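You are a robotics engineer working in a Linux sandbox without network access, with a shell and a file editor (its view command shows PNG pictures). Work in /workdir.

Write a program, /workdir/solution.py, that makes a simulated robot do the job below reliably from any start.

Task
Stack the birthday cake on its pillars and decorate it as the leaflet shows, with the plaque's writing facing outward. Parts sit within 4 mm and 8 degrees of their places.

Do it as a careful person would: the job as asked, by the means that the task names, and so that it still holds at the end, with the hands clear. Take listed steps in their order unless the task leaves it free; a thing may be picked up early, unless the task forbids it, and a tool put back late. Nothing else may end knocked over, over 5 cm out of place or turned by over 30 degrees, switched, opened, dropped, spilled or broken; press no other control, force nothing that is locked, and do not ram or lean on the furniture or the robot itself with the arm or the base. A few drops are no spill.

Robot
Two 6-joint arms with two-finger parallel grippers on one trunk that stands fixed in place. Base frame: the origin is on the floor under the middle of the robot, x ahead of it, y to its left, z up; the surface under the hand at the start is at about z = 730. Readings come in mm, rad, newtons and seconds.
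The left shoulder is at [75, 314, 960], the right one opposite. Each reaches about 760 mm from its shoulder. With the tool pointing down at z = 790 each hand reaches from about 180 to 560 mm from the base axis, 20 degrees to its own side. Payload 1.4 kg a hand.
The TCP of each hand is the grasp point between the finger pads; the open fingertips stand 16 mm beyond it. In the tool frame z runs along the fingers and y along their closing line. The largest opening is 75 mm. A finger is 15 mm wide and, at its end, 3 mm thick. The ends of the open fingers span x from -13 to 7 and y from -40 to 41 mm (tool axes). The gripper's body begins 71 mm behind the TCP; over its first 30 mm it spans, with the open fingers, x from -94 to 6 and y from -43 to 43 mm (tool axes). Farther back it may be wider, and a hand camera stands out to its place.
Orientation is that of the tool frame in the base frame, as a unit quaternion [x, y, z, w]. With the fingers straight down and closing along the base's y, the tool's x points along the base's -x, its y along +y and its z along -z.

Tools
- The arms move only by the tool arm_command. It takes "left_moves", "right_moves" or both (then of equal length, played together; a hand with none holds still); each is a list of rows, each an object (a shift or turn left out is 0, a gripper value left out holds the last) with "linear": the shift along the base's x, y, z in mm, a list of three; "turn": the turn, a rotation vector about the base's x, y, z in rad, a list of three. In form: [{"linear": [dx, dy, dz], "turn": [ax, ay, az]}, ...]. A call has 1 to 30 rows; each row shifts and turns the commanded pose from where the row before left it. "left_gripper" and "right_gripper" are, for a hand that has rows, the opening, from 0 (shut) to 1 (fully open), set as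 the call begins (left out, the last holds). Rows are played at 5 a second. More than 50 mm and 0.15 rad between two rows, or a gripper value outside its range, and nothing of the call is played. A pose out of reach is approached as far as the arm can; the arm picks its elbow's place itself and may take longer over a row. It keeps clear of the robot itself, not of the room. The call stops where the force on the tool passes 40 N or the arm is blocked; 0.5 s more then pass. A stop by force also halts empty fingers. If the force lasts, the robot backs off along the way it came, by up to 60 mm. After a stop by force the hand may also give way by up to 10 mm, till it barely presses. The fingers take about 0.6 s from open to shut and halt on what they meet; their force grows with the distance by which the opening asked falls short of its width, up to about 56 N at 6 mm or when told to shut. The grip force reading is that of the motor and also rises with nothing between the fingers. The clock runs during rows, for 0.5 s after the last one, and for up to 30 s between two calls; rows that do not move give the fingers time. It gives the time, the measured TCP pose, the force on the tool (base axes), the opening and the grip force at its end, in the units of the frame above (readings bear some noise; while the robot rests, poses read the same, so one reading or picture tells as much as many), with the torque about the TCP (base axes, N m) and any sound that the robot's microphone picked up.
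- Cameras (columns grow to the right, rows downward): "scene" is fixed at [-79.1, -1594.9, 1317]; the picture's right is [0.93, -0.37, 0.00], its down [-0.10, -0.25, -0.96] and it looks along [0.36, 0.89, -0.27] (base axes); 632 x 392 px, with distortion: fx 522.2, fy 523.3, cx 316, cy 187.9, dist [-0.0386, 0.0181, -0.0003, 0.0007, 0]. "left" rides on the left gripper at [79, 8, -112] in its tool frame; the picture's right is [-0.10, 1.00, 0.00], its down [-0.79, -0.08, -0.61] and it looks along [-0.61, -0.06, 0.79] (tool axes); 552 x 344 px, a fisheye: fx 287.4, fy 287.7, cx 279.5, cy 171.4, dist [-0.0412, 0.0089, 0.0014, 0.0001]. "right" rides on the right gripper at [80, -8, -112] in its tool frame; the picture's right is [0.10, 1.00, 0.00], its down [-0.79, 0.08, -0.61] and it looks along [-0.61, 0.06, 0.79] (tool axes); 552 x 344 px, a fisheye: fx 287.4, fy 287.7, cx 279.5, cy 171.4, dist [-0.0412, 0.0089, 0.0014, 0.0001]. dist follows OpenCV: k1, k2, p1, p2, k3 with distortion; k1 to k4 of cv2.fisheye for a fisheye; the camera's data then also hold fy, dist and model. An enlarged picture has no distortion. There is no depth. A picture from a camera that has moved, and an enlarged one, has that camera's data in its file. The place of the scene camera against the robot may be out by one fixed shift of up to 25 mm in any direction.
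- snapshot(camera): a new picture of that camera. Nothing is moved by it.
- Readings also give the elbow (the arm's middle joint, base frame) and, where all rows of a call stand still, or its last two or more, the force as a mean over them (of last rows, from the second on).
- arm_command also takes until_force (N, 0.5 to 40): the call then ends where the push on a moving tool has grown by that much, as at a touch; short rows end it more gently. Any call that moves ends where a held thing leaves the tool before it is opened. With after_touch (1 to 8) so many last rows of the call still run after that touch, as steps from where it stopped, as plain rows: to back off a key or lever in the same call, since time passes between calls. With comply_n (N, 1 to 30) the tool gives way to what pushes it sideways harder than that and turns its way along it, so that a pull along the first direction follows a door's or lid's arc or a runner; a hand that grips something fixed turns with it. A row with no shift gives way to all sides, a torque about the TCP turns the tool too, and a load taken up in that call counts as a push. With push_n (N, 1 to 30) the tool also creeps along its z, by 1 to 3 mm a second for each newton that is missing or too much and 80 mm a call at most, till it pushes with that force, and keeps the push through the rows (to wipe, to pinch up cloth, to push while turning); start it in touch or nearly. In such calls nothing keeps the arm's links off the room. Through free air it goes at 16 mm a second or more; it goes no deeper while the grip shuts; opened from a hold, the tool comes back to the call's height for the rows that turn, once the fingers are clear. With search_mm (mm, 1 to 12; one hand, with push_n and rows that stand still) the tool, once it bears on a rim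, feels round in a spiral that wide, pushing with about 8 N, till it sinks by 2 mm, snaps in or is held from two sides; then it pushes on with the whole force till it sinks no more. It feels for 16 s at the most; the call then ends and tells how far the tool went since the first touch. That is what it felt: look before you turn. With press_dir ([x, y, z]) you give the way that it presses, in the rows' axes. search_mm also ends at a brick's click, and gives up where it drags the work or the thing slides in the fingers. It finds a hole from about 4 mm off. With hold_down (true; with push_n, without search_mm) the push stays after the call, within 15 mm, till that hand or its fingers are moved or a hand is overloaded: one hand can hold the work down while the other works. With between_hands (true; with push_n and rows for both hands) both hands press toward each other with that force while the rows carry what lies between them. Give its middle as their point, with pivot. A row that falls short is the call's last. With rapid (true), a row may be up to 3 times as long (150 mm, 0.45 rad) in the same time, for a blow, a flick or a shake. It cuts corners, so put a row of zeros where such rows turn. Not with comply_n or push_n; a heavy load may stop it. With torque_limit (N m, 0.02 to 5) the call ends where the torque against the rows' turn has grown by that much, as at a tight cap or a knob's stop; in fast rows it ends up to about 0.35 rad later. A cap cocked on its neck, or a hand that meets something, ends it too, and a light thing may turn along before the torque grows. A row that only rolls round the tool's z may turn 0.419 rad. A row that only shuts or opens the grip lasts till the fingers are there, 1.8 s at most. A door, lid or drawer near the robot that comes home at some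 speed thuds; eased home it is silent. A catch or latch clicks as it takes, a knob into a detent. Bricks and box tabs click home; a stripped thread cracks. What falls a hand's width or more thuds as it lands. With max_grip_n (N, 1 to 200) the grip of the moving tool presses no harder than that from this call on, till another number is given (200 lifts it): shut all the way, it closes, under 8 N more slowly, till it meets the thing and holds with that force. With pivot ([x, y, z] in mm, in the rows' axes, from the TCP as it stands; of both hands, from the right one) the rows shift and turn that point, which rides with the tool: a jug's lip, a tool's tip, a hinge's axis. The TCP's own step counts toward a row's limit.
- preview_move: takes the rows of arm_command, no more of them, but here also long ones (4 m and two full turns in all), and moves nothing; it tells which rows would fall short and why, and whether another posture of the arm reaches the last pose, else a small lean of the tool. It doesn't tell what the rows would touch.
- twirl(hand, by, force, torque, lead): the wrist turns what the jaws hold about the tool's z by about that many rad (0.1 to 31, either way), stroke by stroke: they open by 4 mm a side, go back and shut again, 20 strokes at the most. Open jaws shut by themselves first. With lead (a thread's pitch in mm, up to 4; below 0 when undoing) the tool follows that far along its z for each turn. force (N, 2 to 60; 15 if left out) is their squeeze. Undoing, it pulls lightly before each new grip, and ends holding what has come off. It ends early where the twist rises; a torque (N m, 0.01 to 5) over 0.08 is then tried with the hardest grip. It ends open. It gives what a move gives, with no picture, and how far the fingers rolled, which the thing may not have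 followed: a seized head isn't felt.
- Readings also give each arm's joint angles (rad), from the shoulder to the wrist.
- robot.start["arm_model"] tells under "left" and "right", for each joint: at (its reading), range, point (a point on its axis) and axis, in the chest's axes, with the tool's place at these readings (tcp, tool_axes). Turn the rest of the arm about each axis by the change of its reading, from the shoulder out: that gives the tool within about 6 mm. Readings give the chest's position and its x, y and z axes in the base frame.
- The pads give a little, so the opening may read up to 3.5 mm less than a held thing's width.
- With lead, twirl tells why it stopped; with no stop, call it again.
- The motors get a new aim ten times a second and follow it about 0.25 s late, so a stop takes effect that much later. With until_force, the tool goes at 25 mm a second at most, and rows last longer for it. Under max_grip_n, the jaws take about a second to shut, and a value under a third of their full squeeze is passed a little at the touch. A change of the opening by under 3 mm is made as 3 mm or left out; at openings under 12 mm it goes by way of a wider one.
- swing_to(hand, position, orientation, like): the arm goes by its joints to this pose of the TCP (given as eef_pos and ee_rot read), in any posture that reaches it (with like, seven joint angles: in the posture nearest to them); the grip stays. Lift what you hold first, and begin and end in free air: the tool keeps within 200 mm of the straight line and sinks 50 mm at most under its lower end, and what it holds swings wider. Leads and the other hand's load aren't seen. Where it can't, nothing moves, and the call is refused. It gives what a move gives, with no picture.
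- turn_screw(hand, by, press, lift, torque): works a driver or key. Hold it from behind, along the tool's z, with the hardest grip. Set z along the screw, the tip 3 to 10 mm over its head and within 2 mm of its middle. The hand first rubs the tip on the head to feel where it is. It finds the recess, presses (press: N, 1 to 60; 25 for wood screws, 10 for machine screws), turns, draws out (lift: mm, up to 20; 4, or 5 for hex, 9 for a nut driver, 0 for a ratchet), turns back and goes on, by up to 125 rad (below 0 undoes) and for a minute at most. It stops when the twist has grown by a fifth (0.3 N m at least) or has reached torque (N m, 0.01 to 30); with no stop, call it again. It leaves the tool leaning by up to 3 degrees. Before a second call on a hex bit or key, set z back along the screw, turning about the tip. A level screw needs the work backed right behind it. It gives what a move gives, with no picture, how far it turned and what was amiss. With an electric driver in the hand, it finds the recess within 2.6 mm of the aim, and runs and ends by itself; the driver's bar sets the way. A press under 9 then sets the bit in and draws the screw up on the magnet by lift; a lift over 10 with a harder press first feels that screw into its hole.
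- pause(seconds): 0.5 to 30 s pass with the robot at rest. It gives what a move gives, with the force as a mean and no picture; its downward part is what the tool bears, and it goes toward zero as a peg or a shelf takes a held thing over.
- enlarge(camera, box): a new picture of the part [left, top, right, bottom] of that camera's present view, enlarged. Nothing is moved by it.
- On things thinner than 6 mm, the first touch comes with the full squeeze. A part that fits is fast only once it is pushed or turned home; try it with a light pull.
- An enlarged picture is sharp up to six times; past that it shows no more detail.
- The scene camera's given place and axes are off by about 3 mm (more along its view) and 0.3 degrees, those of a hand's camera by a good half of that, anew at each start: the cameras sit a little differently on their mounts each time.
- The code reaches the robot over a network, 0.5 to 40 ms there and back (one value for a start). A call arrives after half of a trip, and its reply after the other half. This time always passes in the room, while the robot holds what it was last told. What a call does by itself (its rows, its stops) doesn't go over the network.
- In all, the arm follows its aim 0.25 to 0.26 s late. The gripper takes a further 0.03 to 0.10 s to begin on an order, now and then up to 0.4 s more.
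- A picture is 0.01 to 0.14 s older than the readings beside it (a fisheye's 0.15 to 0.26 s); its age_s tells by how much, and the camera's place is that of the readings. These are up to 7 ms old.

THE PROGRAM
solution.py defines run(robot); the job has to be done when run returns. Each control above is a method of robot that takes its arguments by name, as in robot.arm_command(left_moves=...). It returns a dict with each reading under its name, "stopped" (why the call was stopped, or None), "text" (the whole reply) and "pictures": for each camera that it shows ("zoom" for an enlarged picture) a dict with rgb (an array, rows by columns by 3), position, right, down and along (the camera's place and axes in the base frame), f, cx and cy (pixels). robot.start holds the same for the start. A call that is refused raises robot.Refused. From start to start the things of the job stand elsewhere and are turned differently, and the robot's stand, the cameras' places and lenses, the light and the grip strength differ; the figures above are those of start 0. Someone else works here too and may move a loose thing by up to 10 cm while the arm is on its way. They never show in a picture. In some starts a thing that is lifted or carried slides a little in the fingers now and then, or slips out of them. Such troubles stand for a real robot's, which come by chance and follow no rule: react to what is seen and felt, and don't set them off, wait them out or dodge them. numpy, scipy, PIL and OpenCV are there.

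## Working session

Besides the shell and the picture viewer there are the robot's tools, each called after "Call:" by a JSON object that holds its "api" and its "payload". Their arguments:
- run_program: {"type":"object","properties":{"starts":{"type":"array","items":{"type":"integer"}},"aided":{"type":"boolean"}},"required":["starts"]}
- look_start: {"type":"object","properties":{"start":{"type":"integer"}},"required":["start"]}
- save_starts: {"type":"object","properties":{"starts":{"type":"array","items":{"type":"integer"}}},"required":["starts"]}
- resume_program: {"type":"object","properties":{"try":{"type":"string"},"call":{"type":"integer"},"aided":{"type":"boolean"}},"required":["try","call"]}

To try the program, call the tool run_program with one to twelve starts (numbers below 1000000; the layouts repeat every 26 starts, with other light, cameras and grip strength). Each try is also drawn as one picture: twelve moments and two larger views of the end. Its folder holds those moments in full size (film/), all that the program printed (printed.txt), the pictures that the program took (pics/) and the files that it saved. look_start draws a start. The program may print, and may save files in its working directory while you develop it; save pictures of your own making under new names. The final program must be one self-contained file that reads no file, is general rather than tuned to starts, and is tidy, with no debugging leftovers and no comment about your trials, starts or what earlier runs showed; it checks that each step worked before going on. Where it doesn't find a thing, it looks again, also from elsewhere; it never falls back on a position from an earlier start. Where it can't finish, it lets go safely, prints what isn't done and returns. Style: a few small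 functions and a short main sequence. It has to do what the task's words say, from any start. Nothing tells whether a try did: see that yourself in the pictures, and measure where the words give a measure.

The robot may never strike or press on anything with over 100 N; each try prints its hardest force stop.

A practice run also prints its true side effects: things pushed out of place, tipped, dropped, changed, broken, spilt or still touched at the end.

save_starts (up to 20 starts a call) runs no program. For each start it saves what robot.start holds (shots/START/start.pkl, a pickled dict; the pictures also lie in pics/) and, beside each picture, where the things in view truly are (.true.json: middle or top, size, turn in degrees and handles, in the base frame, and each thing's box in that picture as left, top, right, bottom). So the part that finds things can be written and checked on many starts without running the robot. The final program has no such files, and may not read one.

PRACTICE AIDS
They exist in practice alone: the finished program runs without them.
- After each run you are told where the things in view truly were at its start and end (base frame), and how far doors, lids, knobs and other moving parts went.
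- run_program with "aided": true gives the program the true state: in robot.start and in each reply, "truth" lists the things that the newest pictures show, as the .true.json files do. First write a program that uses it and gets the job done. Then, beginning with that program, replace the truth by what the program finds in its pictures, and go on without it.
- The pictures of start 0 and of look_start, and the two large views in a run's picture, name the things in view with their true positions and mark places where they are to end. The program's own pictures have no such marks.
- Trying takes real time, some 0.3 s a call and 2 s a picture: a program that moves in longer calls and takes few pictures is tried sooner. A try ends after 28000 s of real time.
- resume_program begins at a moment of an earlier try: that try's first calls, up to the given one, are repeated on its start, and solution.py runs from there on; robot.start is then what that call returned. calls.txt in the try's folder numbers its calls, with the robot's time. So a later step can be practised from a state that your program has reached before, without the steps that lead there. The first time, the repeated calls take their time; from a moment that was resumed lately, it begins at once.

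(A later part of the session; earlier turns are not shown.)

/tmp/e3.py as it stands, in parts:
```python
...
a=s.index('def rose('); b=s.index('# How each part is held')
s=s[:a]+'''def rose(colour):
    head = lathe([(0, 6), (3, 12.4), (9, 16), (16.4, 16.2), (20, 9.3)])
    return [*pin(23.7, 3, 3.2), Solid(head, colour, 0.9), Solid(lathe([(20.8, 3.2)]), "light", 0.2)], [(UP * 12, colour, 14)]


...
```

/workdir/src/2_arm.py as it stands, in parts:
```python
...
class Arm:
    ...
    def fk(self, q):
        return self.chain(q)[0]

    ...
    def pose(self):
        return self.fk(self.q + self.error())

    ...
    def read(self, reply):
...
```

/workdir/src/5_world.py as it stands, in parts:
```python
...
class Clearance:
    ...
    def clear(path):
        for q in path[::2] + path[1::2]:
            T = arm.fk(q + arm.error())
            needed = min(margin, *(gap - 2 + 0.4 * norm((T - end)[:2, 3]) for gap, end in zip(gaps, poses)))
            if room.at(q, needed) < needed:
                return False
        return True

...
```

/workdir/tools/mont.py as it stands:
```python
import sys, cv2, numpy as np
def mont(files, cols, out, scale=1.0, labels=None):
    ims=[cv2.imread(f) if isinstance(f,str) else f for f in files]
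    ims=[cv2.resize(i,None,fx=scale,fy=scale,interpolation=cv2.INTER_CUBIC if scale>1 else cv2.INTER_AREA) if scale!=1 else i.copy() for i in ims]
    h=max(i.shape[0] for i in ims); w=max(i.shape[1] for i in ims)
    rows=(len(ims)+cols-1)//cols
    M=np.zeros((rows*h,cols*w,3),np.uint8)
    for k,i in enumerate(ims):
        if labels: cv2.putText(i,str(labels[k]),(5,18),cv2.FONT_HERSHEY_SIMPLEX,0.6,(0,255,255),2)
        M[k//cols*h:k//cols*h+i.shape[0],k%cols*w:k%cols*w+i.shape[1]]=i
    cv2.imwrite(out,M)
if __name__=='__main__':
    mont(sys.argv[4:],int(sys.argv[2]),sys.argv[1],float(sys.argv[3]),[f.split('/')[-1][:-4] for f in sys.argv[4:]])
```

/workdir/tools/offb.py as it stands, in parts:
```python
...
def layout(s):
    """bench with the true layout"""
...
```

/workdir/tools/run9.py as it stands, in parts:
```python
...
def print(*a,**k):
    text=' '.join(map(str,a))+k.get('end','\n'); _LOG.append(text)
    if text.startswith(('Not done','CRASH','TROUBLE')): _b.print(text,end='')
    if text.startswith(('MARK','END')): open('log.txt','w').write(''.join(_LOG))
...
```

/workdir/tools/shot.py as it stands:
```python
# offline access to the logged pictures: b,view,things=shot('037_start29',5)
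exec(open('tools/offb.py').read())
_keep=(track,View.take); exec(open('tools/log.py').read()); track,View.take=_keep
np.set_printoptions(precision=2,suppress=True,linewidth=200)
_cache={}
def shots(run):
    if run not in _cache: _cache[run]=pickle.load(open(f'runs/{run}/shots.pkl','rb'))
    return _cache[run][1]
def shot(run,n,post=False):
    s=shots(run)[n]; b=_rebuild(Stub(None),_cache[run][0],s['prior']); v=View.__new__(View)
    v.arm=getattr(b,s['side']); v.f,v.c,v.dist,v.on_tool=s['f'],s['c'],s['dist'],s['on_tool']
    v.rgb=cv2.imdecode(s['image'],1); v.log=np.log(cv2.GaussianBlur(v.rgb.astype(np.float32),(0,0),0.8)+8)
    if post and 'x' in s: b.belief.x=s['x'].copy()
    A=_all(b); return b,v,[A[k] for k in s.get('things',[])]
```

View /workdir/runs/045_start79/film.png

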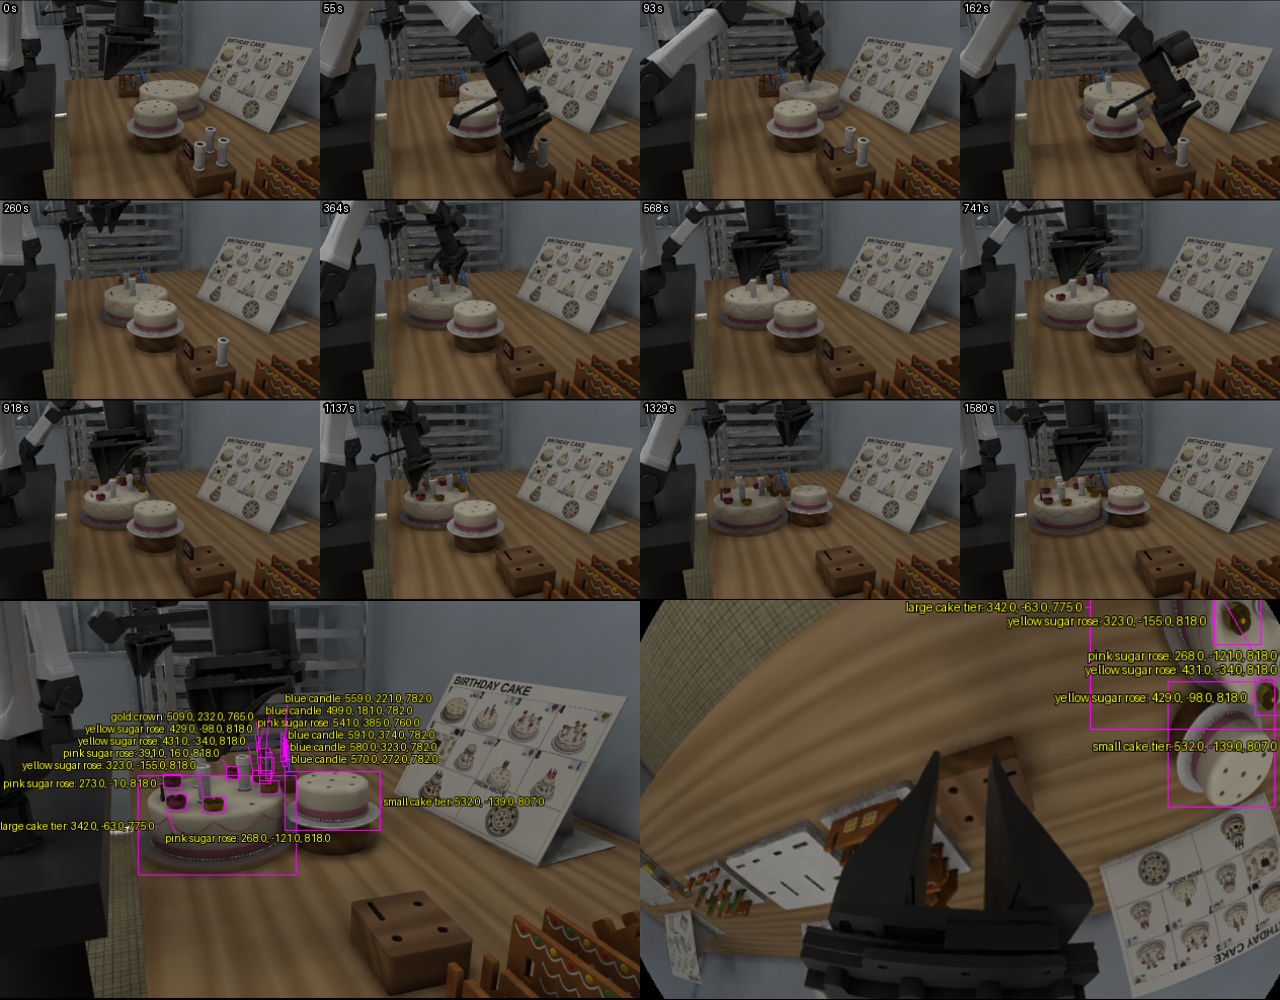

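```bash
cd /workdir/runs/045_start79 && python3 ../../tools/mont.py /tmp/m.png 4 0.6 ov_001.jpg ov_002.jpg ov_057.jpg ov_058.jpg ov_059.jpg ov_060.jpg ov_061.jpg ov_062.jpg ov_156.jpg ov_157.jpg ov_158.jpg ov_159.jpg; cd /workdir; cat > /tmp/a.py <<'EOF'
exec(open('tools/shot.py').read())
for n in [0,1,2,3,4,5,53,54,56,57,58,59,60,61,62,63,64,70,73,78,79,83,130,131,134,135,141,155,156,157,158,159]:
    b,v,th=shot('045_start79',n,True); sd=np.sqrt(np.diag(b.belief.P))
    print(n,v.arm.side[0],'cake',b.cake.pose()[:3,3].round(0),'L',np.degrees(b.belief.x[b.left.offset]).round(1),np.degrees(sd[b.left.offset]).round(1),'R',np.degrees(b.belief.x[b.right.offset]).round(1),np.degrees(sd[b.right.offset]).round(1))
EOF
OMP_NUM_THREADS=1 python3 /tmp/a.py
```

```text
0 l cake [610. -10. 820.] L [-0.  -2.3  0.4 -1.1  0.1  0.1] [0.7 2.  1.8 2.1 1.5 2.3] R [0. 0. 0. 0. 0. 0.] [0.7 2.  1.8 2.  1.5 2.3]
1 l cake [618. -19. 820.] L [-0.1  0.6 -2.3 -1.9  0.7  2.2] [0.7 1.1 1.1 0.6 0.8 2.1] R [0. 0. 0. 0. 0. 0.] [0.7 2.  1.8 2.  1.5 2.3]
2 r cake [577. -21. 820.] L [-0.1  0.6 -2.3 -1.9  0.7  2.2] [0.6 0.7 0.9 0.6 0.6 1.2] R [ 0.2  2.5 -2.8  4.8  0.7 -1.2] [0.7 2.  1.8 2.  1.5 2.3]
3 r cake [574. -22. 820.] L [-0.1  0.6 -2.3 -1.9  0.7  2.2] [0.6 0.7 0.9 0.6 0.6 1.2] R [ 0.3  1.7 -1.1  4.1  0.7 -1.1] [0.7 1.  1.4 0.8 0.8 2.1]
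4 r cake [571. -21. 820.] L [-0.1  0.6 -2.3 -1.9  0.7  2.2] [0.6 0.7 0.9 0.6 0.6 1.2] R [ 0.3  1.  -0.   3.5  0.4 -1.8] [0.7 0.8 1.1 0.7 0.8 1.9]
5 r cake [575. -27. 820.] L [-0.1  0.6 -2.3 -1.9  0.7  2.2] [0.6 0.7 0.9 0.6 0.6 1.2] R [ 0.4  1.  -0.1  4.   1.3  0.9] [0.7 0.8 1.  0.6 0.7 1.8]
53 r cake [357. -28. 820.] L [-0.1  0.6 -2.3 -1.9  0.7  2.2] [0.6 0.7 0.9 0.6 0.6 1.2] R [0.9 0.1 0.8 4.4 1.7 0.7] [0.3 0.2 0.4 0.3 0.3 0.3]
54 l cake [357. -28. 820.] L [-0.2 -0.7  0.  -4.  -0.7 -1. ] [0.6 0.7 0.9 0.6 0.6 1.2] R [0.9 0.1 0.8 4.4 1.7 0.7] [0.3 0.2 0.4 0.3 0.3 0.3]
56 l cake [357. -28. 820.] L [-0.2 -0.5 -0.1 -4.1 -0.6 -0.8] [0.6 0.6 0.8 0.5 0.5 0.9] R [0.9 0.1 0.8 4.4 1.7 0.7] [0.3 0.2 0.4 0.3 0.3 0.3]
57 l cake [359. -30. 820.] L [-0.7 -0.5  0.1 -3.8 -0.5 -0.5] [0.6 0.6 0.8 0.4 0.5 0.9] R [0.7 0.1 0.8 4.4 1.8 0.7] [0.3 0.2 0.4 0.3 0.3 0.3]
58 l cake [405. -24. 820.] L [-0.2 -0.6  0.  -4.2 -0.7 -0.9] [0.6 0.6 0.8 0.4 0.5 0.9] R [0.9 0.1 0.8 4.4 1.8 0.7] [0.3 0.2 0.4 0.3 0.3 0.3]
59 r cake [405. -26. 820.] L [ 0.  -0.5 -0.1 -4.2 -0.5 -0.5] [0.6 0.5 0.7 0.4 0.5 0.8] R [0.9 0.1 0.9 4.3 1.9 0.8] [0.3 0.2 0.4 0.3 0.3 0.3]
60 r cake [360. -30. 820.] L [-0.2 -0.6  0.  -4.2 -0.7 -0.9] [0.6 0.5 0.7 0.4 0.5 0.8] R [0.9 0.  0.8 4.4 1.7 0.6] [0.3 0.2 0.4 0.3 0.3 0.3]
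61 l cake [358. -32. 820.] L [-1.6 -0.  -0.5 -4.  -1.3 -2.7] [0.6 0.5 0.7 0.4 0.5 0.8] R [ 0.9 -0.1  1.   4.4  1.7  0.5] [0.3 0.2 0.4 0.2 0.3 0.3]
62 l cake [404. -27. 820.] L [-0.2 -0.8  0.3 -4.4 -0.7 -0.9] [0.6 0.5 0.7 0.4 0.5 0.8] R [0.9 0.  0.8 4.4 1.7 0.6] [0.3 0.2 0.4 0.2 0.3 0.3]
63 r cake [403. -26. 821.] L [-0.2 -0.9  0.4 -4.4 -0.6 -0.6] [0.6 0.5 0.7 0.4 0.4 0.8] R [0.8 0.1 0.9 4.3 1.8 0.7] [0.3 0.2 0.4 0.2 0.3 0.3]
64 r cake [361. -30. 820.] L [-0.2 -0.8  0.3 -4.4 -0.7 -0.9] [0.6 0.5 0.7 0.4 0.4 0.8] R [0.9 0.  0.8 4.3 1.7 0.6] [0.3 0.2 0.4 0.2 0.3 0.3]
70 l cake [360. -30. 820.] L [-0.2 -0.8  0.3 -4.6 -0.8 -1.1] [0.6 0.5 0.6 0.3 0.4 0.8] R [0.9 0.  0.8 4.3 1.7 0.6] [0.3 0.2 0.3 0.2 0.2 0.3]
73 l cake [360. -30. 820.] L [-0.3 -0.2 -0.4 -4.5 -1.3 -2.3] [0.6 0.4 0.5 0.3 0.4 0.6] R [0.9 0.  0.8 4.3 1.7 0.6] [0.3 0.2 0.3 0.2 0.2 0.3]
78 l cake [353. -28. 820.] L [-1.2  0.  -0.8 -4.5 -1.4 -2.6] [0.6 0.4 0.5 0.3 0.4 0.5] R [ 1.2 -0.1  1.   4.3  1.6  0.3] [0.3 0.2 0.3 0.2 0.2 0.3]
79 l cake [403. -34. 820.] L [-0.2 -0.3 -0.2 -4.6 -1.3 -2.3] [0.6 0.4 0.5 0.3 0.4 0.5] R [0.9 0.  0.8 4.3 1.7 0.6] [0.3 0.2 0.3 0.2 0.2 0.3]
83 l cake [402. -33. 820.] L [-0.2 -0.3 -0.2 -4.6 -1.2 -2.3] [0.6 0.3 0.5 0.3 0.3 0.5] R [0.9 0.  0.8 4.3 1.7 0.6] [0.3 0.2 0.3 0.2 0.2 0.3]
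130 l cake [402. -34. 821.] L [-0.2 -0.2 -0.4 -4.6 -1.4 -2.3] [0.6 0.2 0.3 0.2 0.2 0.2] R [0.9 0.1 0.8 4.4 1.7 0.6] [0.3 0.2 0.3 0.2 0.2 0.3]
131 r cake [402. -34. 821.] L [-0.2 -0.2 -0.4 -4.6 -1.4 -2.3] [0.6 0.2 0.3 0.2 0.2 0.2] R [0.9 0.1 0.8 4.4 1.7 0.6] [0.3 0.2 0.3 0.2 0.2 0.3]
134 r cake [411. -25. 821.] L [-1.6 -0.2 -0.4 -4.5 -1.4 -2.4] [0.6 0.2 0.3 0.2 0.2 0.2] R [ 0.9 -0.1  1.   4.3  1.6  0.6] [0.3 0.2 0.3 0.2 0.2 0.3]
135 r cake [359. -33. 821.] L [-0.2 -0.2 -0.4 -4.6 -1.4 -2.3] [0.6 0.2 0.3 0.2 0.2 0.2] R [0.9 0.1 0.7 4.4 1.7 0.6] [0.3 0.2 0.3 0.2 0.2 0.3]
141 r cake [357. -32. 821.] L [-0.2 -0.2 -0.4 -4.6 -1.4 -2.3] [0.6 0.2 0.3 0.2 0.2 0.2] R [0.9 0.1 0.8 4.5 1.7 0.6] [0.3 0.2 0.3 0.2 0.2 0.3]
155 r cake [316. -60. 820.] L [-0.2 -0.1 -0.5 -4.5 -1.4 -2.3] [0.6 0.2 0.3 0.2 0.2 0.2] R [ 0.8 -0.1  1.   4.5  1.6  0.5] [0.2 0.2 0.3 0.2 0.2 0.2]
156 l cake [316. -60. 820.] L [ 0.4 -0.1 -0.5 -4.5 -1.3 -2.4] [0.6 0.2 0.3 0.2 0.2 0.2] R [ 0.8 -0.1  1.   4.5  1.6  0.5] [0.2 0.2 0.3 0.2 0.2 0.2]
157 l cake [316. -60. 820.] L [-0.2 -0.1 -0.4 -4.5 -1.4 -2.3] [0.6 0.2 0.3 0.2 0.2 0.2] R [ 0.8 -0.1  1.   4.5  1.6  0.5] [0.2 0.2 0.3 0.2 0.2 0.2]
158 r cake [315. -59. 820.] L [-1.  -0.  -0.6 -4.6 -1.4 -2.3] [0.6 0.2 0.3 0.2 0.2 0.2] R [ 1.  -0.1  1.   4.5  1.6  0.6] [0.2 0.2 0.3 0.2 0.2 0.2]
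159 r cake [316. -60. 820.] L [-0.2 -0.1 -0.4 -4.5 -1.4 -2.3] [0.6 0.2 0.3 0.2 0.2 0.2] R [ 0.8 -0.1  1.   4.5  1.6  0.5] [0.2 0.2 0.3 0.2 0.2 0.2]
```

View /tmp/m.png

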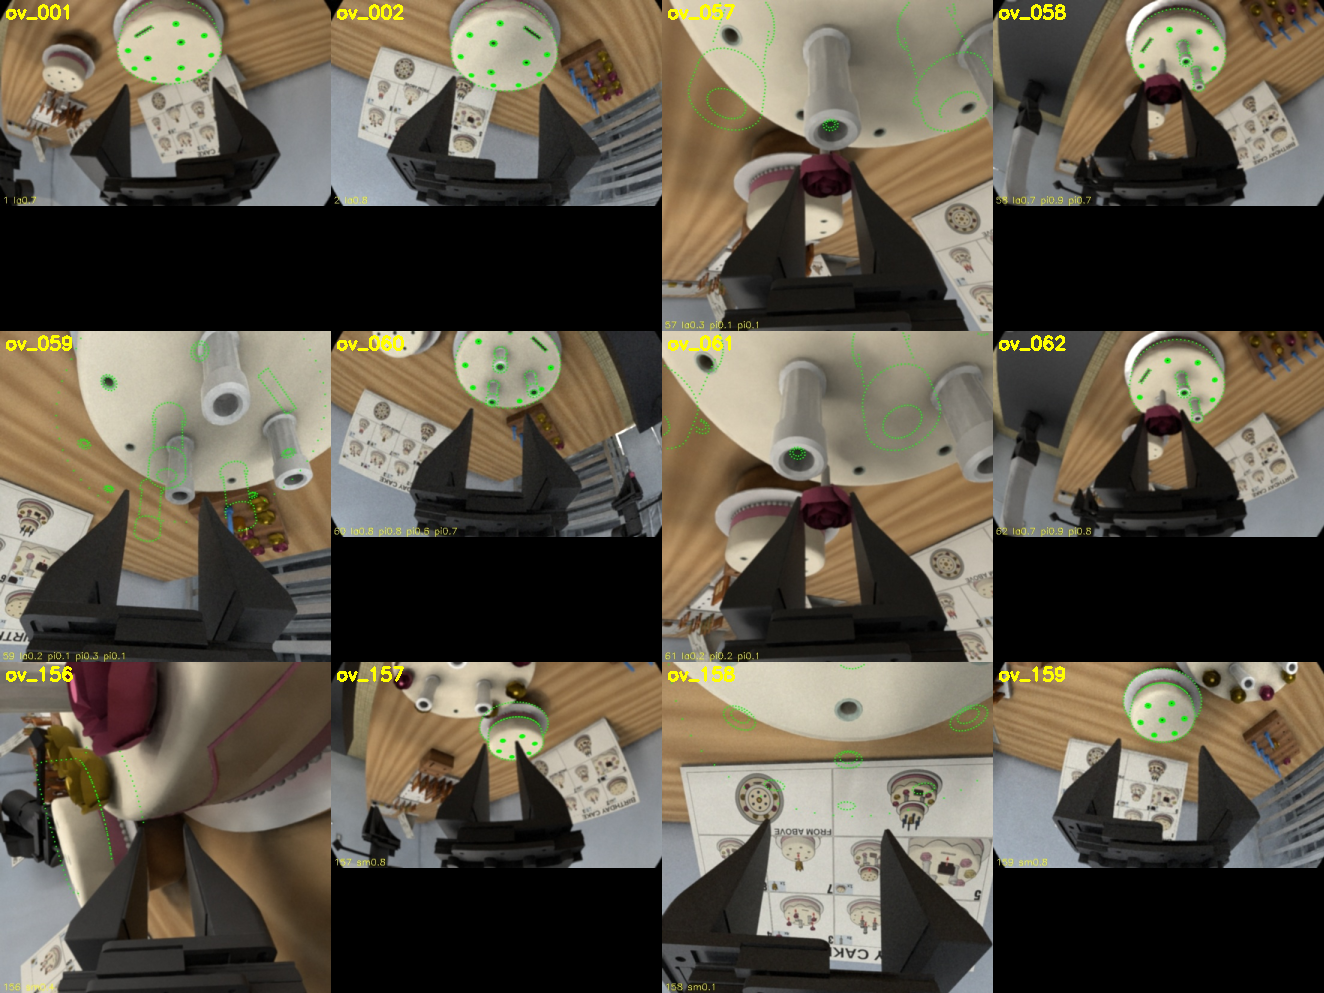

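```bash
cd /workdir; cat tools/errm.py | head -40; ls runs/045_start79 | grep -v ov_; ls runs/*/shots.pkl
```

```text
import sys,pickle,numpy as np,cv2
sys.path.insert(0,'tools')
from vis import *; from kin import *
from scipy.optimize import least_squares
np.set_printoptions(precision=1,suppress=True,linewidth=200)
start,obs,_=pickle.load(open('view/obs.pkl','rb'))
_,log=pickle.load(open('runs/008_start2/log.pkl','rb'))
C=np.array([587,-20,820.]); RC=Rot.from_euler('z',1,degrees=True).as_matrix()
for side in ('left','right'):
    k=Kin(start,side); O=[o for o in obs if o['e']['side']==side and o['res'].std()<0.2 and len(o['idx'])>=6]
    prev={}; ql=None
    for e in log:
        if e['side']!=side or e['tag']=='pic': continue
        q=np.array(e['r'][side+'_joint angles'])[[0,1,3,4,5,6]]
        if ql is not None: prev[e['r']['clock']]=np.sign(q-ql)
        ql=q
    for o in O:
        r=o['e']['r']; p=np.array(r[side+'_eef_pos']); Rt=Rot.from_quat(r[side+'_ee_rot']).as_matrix()
        q=np.array(r[side+'_joint angles'])[[0,1,3,4,5,6]]; o['q']=k.ik(p,Rt,q)[0]; p,Rt=k.fk(o['q'])
        o['mt']=Rt.T@(o['c'].p-p); o['mR']=Rt.T@o['c'].R; o['s']=prev[r['clock']]
        _,_,P,A=k.fk(o['q'],True); com=[(P[1]+P[2])/2,(P[2]+P[3])/2,P[4],(P[5]+p-45*Rt[:,0])/2]; ms=[1.2,1.0,.5,.7]; first=[1,2,3,5]
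        o['g']=np.array([sum(np.cross(c-P[j],[0,0,-9.81*m])@A[j] for c,m,f in zip(com,ms,first) if f>=j) for j in range(6)])/1000
    mt=np.mean([o['mt'] for o in O],0); mR=Rot.from_matrix([o['mR'] for o in O]).mean().as_matrix()
    print(side,mt,np.std([o['mt'] for o in O],0),mR.T.round(3).tolist())
    for mode in ('off','off+g','off+g+back'):
        def res(x,show=False):
            out=[]
            for o in O:
                q=o['q']+x[:6]/1000
                if 'g' in mode: q=q+x[12:18]*o['g']/1000
                if 'back' in mode: q=q+x[18:24]*o['s']/1000
                p,R=k.fk(q); pc=p+R@(mt+x[6:9]); Rc=R@mR@Rot.from_rotvec(x[9:12]/1000).as_matrix()
                Ro=Rot.from_rotvec(o['x'][:3]).as_matrix(); Rtrue=RC@Ro.T; pt=C-Rtrue@o['x'][3:]
                tcp=mR.T@(-mt)
                out.append(np.r_[pt+Rtrue@tcp-pc-Rc@tcp,150*Rot.from_matrix(Rtrue@Rc.T).as_rotvec()])
            if show: return np.array(out)
            return np.r_[np.ravel(out),x[:6]/40,x[6:9]/1.5,x[9:12]/3,x[12:18]/20,x[18:]/10]
        r=least_squares(res,np.zeros(24)); print(mode,r.x[:6],r.x[6:12],r.x[12:18],r.x[18:],'res',res(r.x,True).std(0))
    print(np.c_[res(r.x,True)][::2])
calls.txt
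film
film.png
log.txt
marks.pkl
pics
printed.txt
shots.pkl
solution.py
runs/013_start4/shots.pkl
runs/014_start26/shots.pkl
runs/014_start27/shots.pkl
runs/014_start28/shots.pkl
runs/014_start29/shots.pkl
runs/014_start30/shots.pkl
runs/014_start31/shots.pkl
runs/014_start32/shots.pkl
runs/014_start33/shots.pkl
runs/014_start34/shots.pkl
runs/014_start35/shots.pkl
runs/014_start36/shots.pkl
runs/014_start37/shots.pkl
runs/015_start29/shots.pkl
runs/015_start32/shots.pkl
runs/018_start30/shots.pkl
runs/018_start33/shots.pkl
runs/019_start48/shots.pkl
runs/019_start50/shots.pkl
runs/020_start38/shots.pkl
runs/021_start38/shots.pkl
runs/021_start46/shots.pkl
runs/028_start29/shots.pkl
runs/028_start38/shots.pkl
runs/029_start29/shots.pkl
runs/029_start38/shots.pkl
runs/030_start29/shots.pkl
runs/030_start38/shots.pkl
runs/031_start29/shots.pkl
runs/031_start33/shots.pkl
runs/032_start29/shots.pkl
runs/034_start29/shots.pkl
runs/035_start29/shots.pkl
runs/037_start29/shots.pkl
runs/037_start33/shots.pkl
runs/037_start50/shots.pkl
runs/038_start29/shots.pkl
runs/038_start33/shots.pkl
runs/039_start29/shots.pkl
runs/039_start33/shots.pkl
runs/039_start43/shots.pkl
runs/040_start29/shots.pkl
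runs/041_start29/shots.pkl
runs/042_start29/shots.pkl
runs/043_start55/shots.pkl
runs/043_start57/shots.pkl
runs/043_start60/shots.pkl
runs/043_start63/shots.pkl
runs/043_start65/shots.pkl
runs/043_start70/shots.pkl
runs/043_start72/shots.pkl
runs/043_start76/shots.pkl
runs/044_start57/shots.pkl
runs/044_start70/shots.pkl
runs/044_start76/shots.pkl
runs/044_start8/shots.pkl
runs/045_start78/shots.pkl
runs/045_start79/shots.pkl
runs/045_start80/shots.pkl
runs/045_start81/shots.pkl
```

```bash
cd /workdir; ls shots | tr '\n' ' '; cat > /tmp/a.py <<'EOF'
exec(open('tools/shot.py').read())
import re
for run in sorted(glob.glob('runs/04[345]_start*')):
    run=run[5:]; s=int(run.split('start')[1])%26; S=shots(run); t=layout(s)
    last=None
    for n in range(len(S)):
        b,v,th=shot(run,n,True)
        if b.stand in th and n>6: break
        last=b
    b=last
    print(run,n,'tray',(b.tray.pose()-t.tray.pose())[:3,3].round(0),'stand',(b.stand.pose()-t.stand.pose())[:3,3].round(0),'L',np.degrees(b.belief.x[b.left.offset]).round(1),'R',np.degrees(b.belief.x[b.right.offset]).round(1),
      'tcp0',*[(a.fk(a.zero+b.belief.x[a.offset])-a.rest)[:3,3].round(0) for a in (b.left,b.right)])
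    _cache.clear()
EOF
OMP_NUM_THREADS=1 python3 /tmp/a.py
```

```text
0 1 10 11 12 13 14 15 16 17 18 19 2 20 21 22 23 24 25 3 4 5 6 7 8 9 043_start55 120 tray [-9. 17. -1.] stand [13.  5. -0.] L [-1.3  0.3  0.1  1.5  0.7 -0.5] R [ 0.5 -0.  -0.2 -2.3 -1.9 -4. ] tcp0 [-11.   1.  -0.] [13. -0. -1.]
043_start57 106 tray [-8. -2. -2.] stand [-5. -1. -0.] L [ 1.3 -0.1  0.7  0.2  1.6 -2.2] R [ 0.5 -0.7  0.8  0.2  0.4 -2.2] tcp0 [-2. -1. -1.] [-5. -4.  0.]
043_start60 109 tray [-8.  0. -2.] stand [-2.  0. -0.] L [ 0.1 -0.2  1.2  0.4  1.   2.4] R [-0.5 -0.9  1.2 -0.  -1.9  0.9] tcp0 [-7. -5. -3.] [-5. -1.  1.]
043_start63 111 tray [-10.  -2.  -2.] stand [-2. -4. -0.] L [-0.3  0.2  0.4  0.2 -0.2  6.1] R [ 0.1 -1.2  1.4  0.1  0.4  0. ] tcp0 [-2. -6. -2.] [-7.  2.  0.]
043_start65 114 tray [-12.   7.  -1.] stand [2. 5. 0.] L [-0.8  0.3  0.7  0.4  0.1 -1.7] R [ 0.2 -0.7  0.7 -0.7 -0.9  4.3] tcp0 [-6.  0. -3.] [-3.  6.  1.]
043_start70 132 tray [-22.  20.  -2.] stand [5. 7. 0.] L [-1.4  1.4 -0.3  3.8  1.  -3.7] R [ 1.9 -0.8  0.5 -1.7  0.8 -0.4] tcp0 [-17.  -0.  -1.] [-3.  9.  1.]
043_start72 117 tray [-22.  20.  -2.] stand [ 7. 10. -0.] L [-2.   1.1 -0.1  4.1  1.4  2. ] R [ 2.2 -0.6  0.4 -1.7  2.8  0.9] tcp0 [-22.  -4.   0.] [-1.  7. -0.]
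043_start76 116 tray [-27.  14.  -1.] stand [-3.  5. -0.] L [-1.1  1.4  0.2  4.4  1.8  1.4] R [ 1.1 -0.5  0.5  0.8  0.1 -1.8] tcp0 [-16.  12.  -2.] [-8. -2.  1.]
044_start57 124 tray [-6. -2. -2.] stand [-6. -1.  0.] L [ 1.3 -0.3  0.5  0.4  1.8 -1.9] R [ 0.5 -1.1  1.7 -0.2  0.3 -2.5] tcp0 [-2. -1.  1.] [-6. -5. -2.]
044_start70 141 tray [-20.  15.  -2.] stand [ 6.  6. -0.] L [-1.1  1.1 -0.6  4.3  1.2 -3.8] R [ 1.4 -1.2  1.5 -2.4  0.7 -0.6] tcp0 [-16.  -1.   1.] [-2.  6. -1.]
044_start76 147 tray [-21.  15.  -2.] stand [-4.  5.  0.] L [-1.2  1.1 -0.5  5.1  2.   1.6] R [ 1.1 -0.5  0.9  0.3  0.1 -1.9] tcp0 [-16.  13.   2.] [-8. -1. -1.]
044_start8 127 tray [-7.  4. -2.] stand [-1.  0.  0.] L [-0.1 -0.1  0.5  0.8  1.2  2.5] R [-0.5 -0.4  0.7 -0.2 -1.9  0.7] tcp0 [-7. -2. -0.] [-3.  1.  0.]
045_start78 125 tray [ 4. -2. -1.] stand [-3. -2.  0.] L [ 1.   0.   0.1 -1.   1.6 -0.9] R [-0.2 -0.9  1.2 -1.2 -0.7 -1.4] tcp0 [ 3.  4. -0.] [ 0.  0. -2.]
045_start79 147 tray [23. -1. -0.] stand [-21.  -1.   0.] L [-0.2 -0.1 -0.5 -4.5 -1.4 -2.3] R [ 0.9 -0.1  1.   4.4  1.7  0.5] tcp0 [18. 13.  0.] [-20.   9.   2.]
045_start80 114 tray [-7.  9. -1.] stand [2. 6. 0.] L [-1.4  1.1 -0.7  2.3  0.   2.3] R [-0.3 -0.6  0.8 -1.4 -2.3  0.7] tcp0 [-6.  6. -0.] [-2.  6.  1.]
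045_start81 124 tray [-2. 12. -0.] stand [8. 3. 0.] L [-0.9  0.5 -0.6  1.2  0.7 -0.3] R [ 0.2 -0.4  0.6 -2.8 -1.9 -4. ] tcp0 [-6.  3.  1.] [11. -1. -3.]
```

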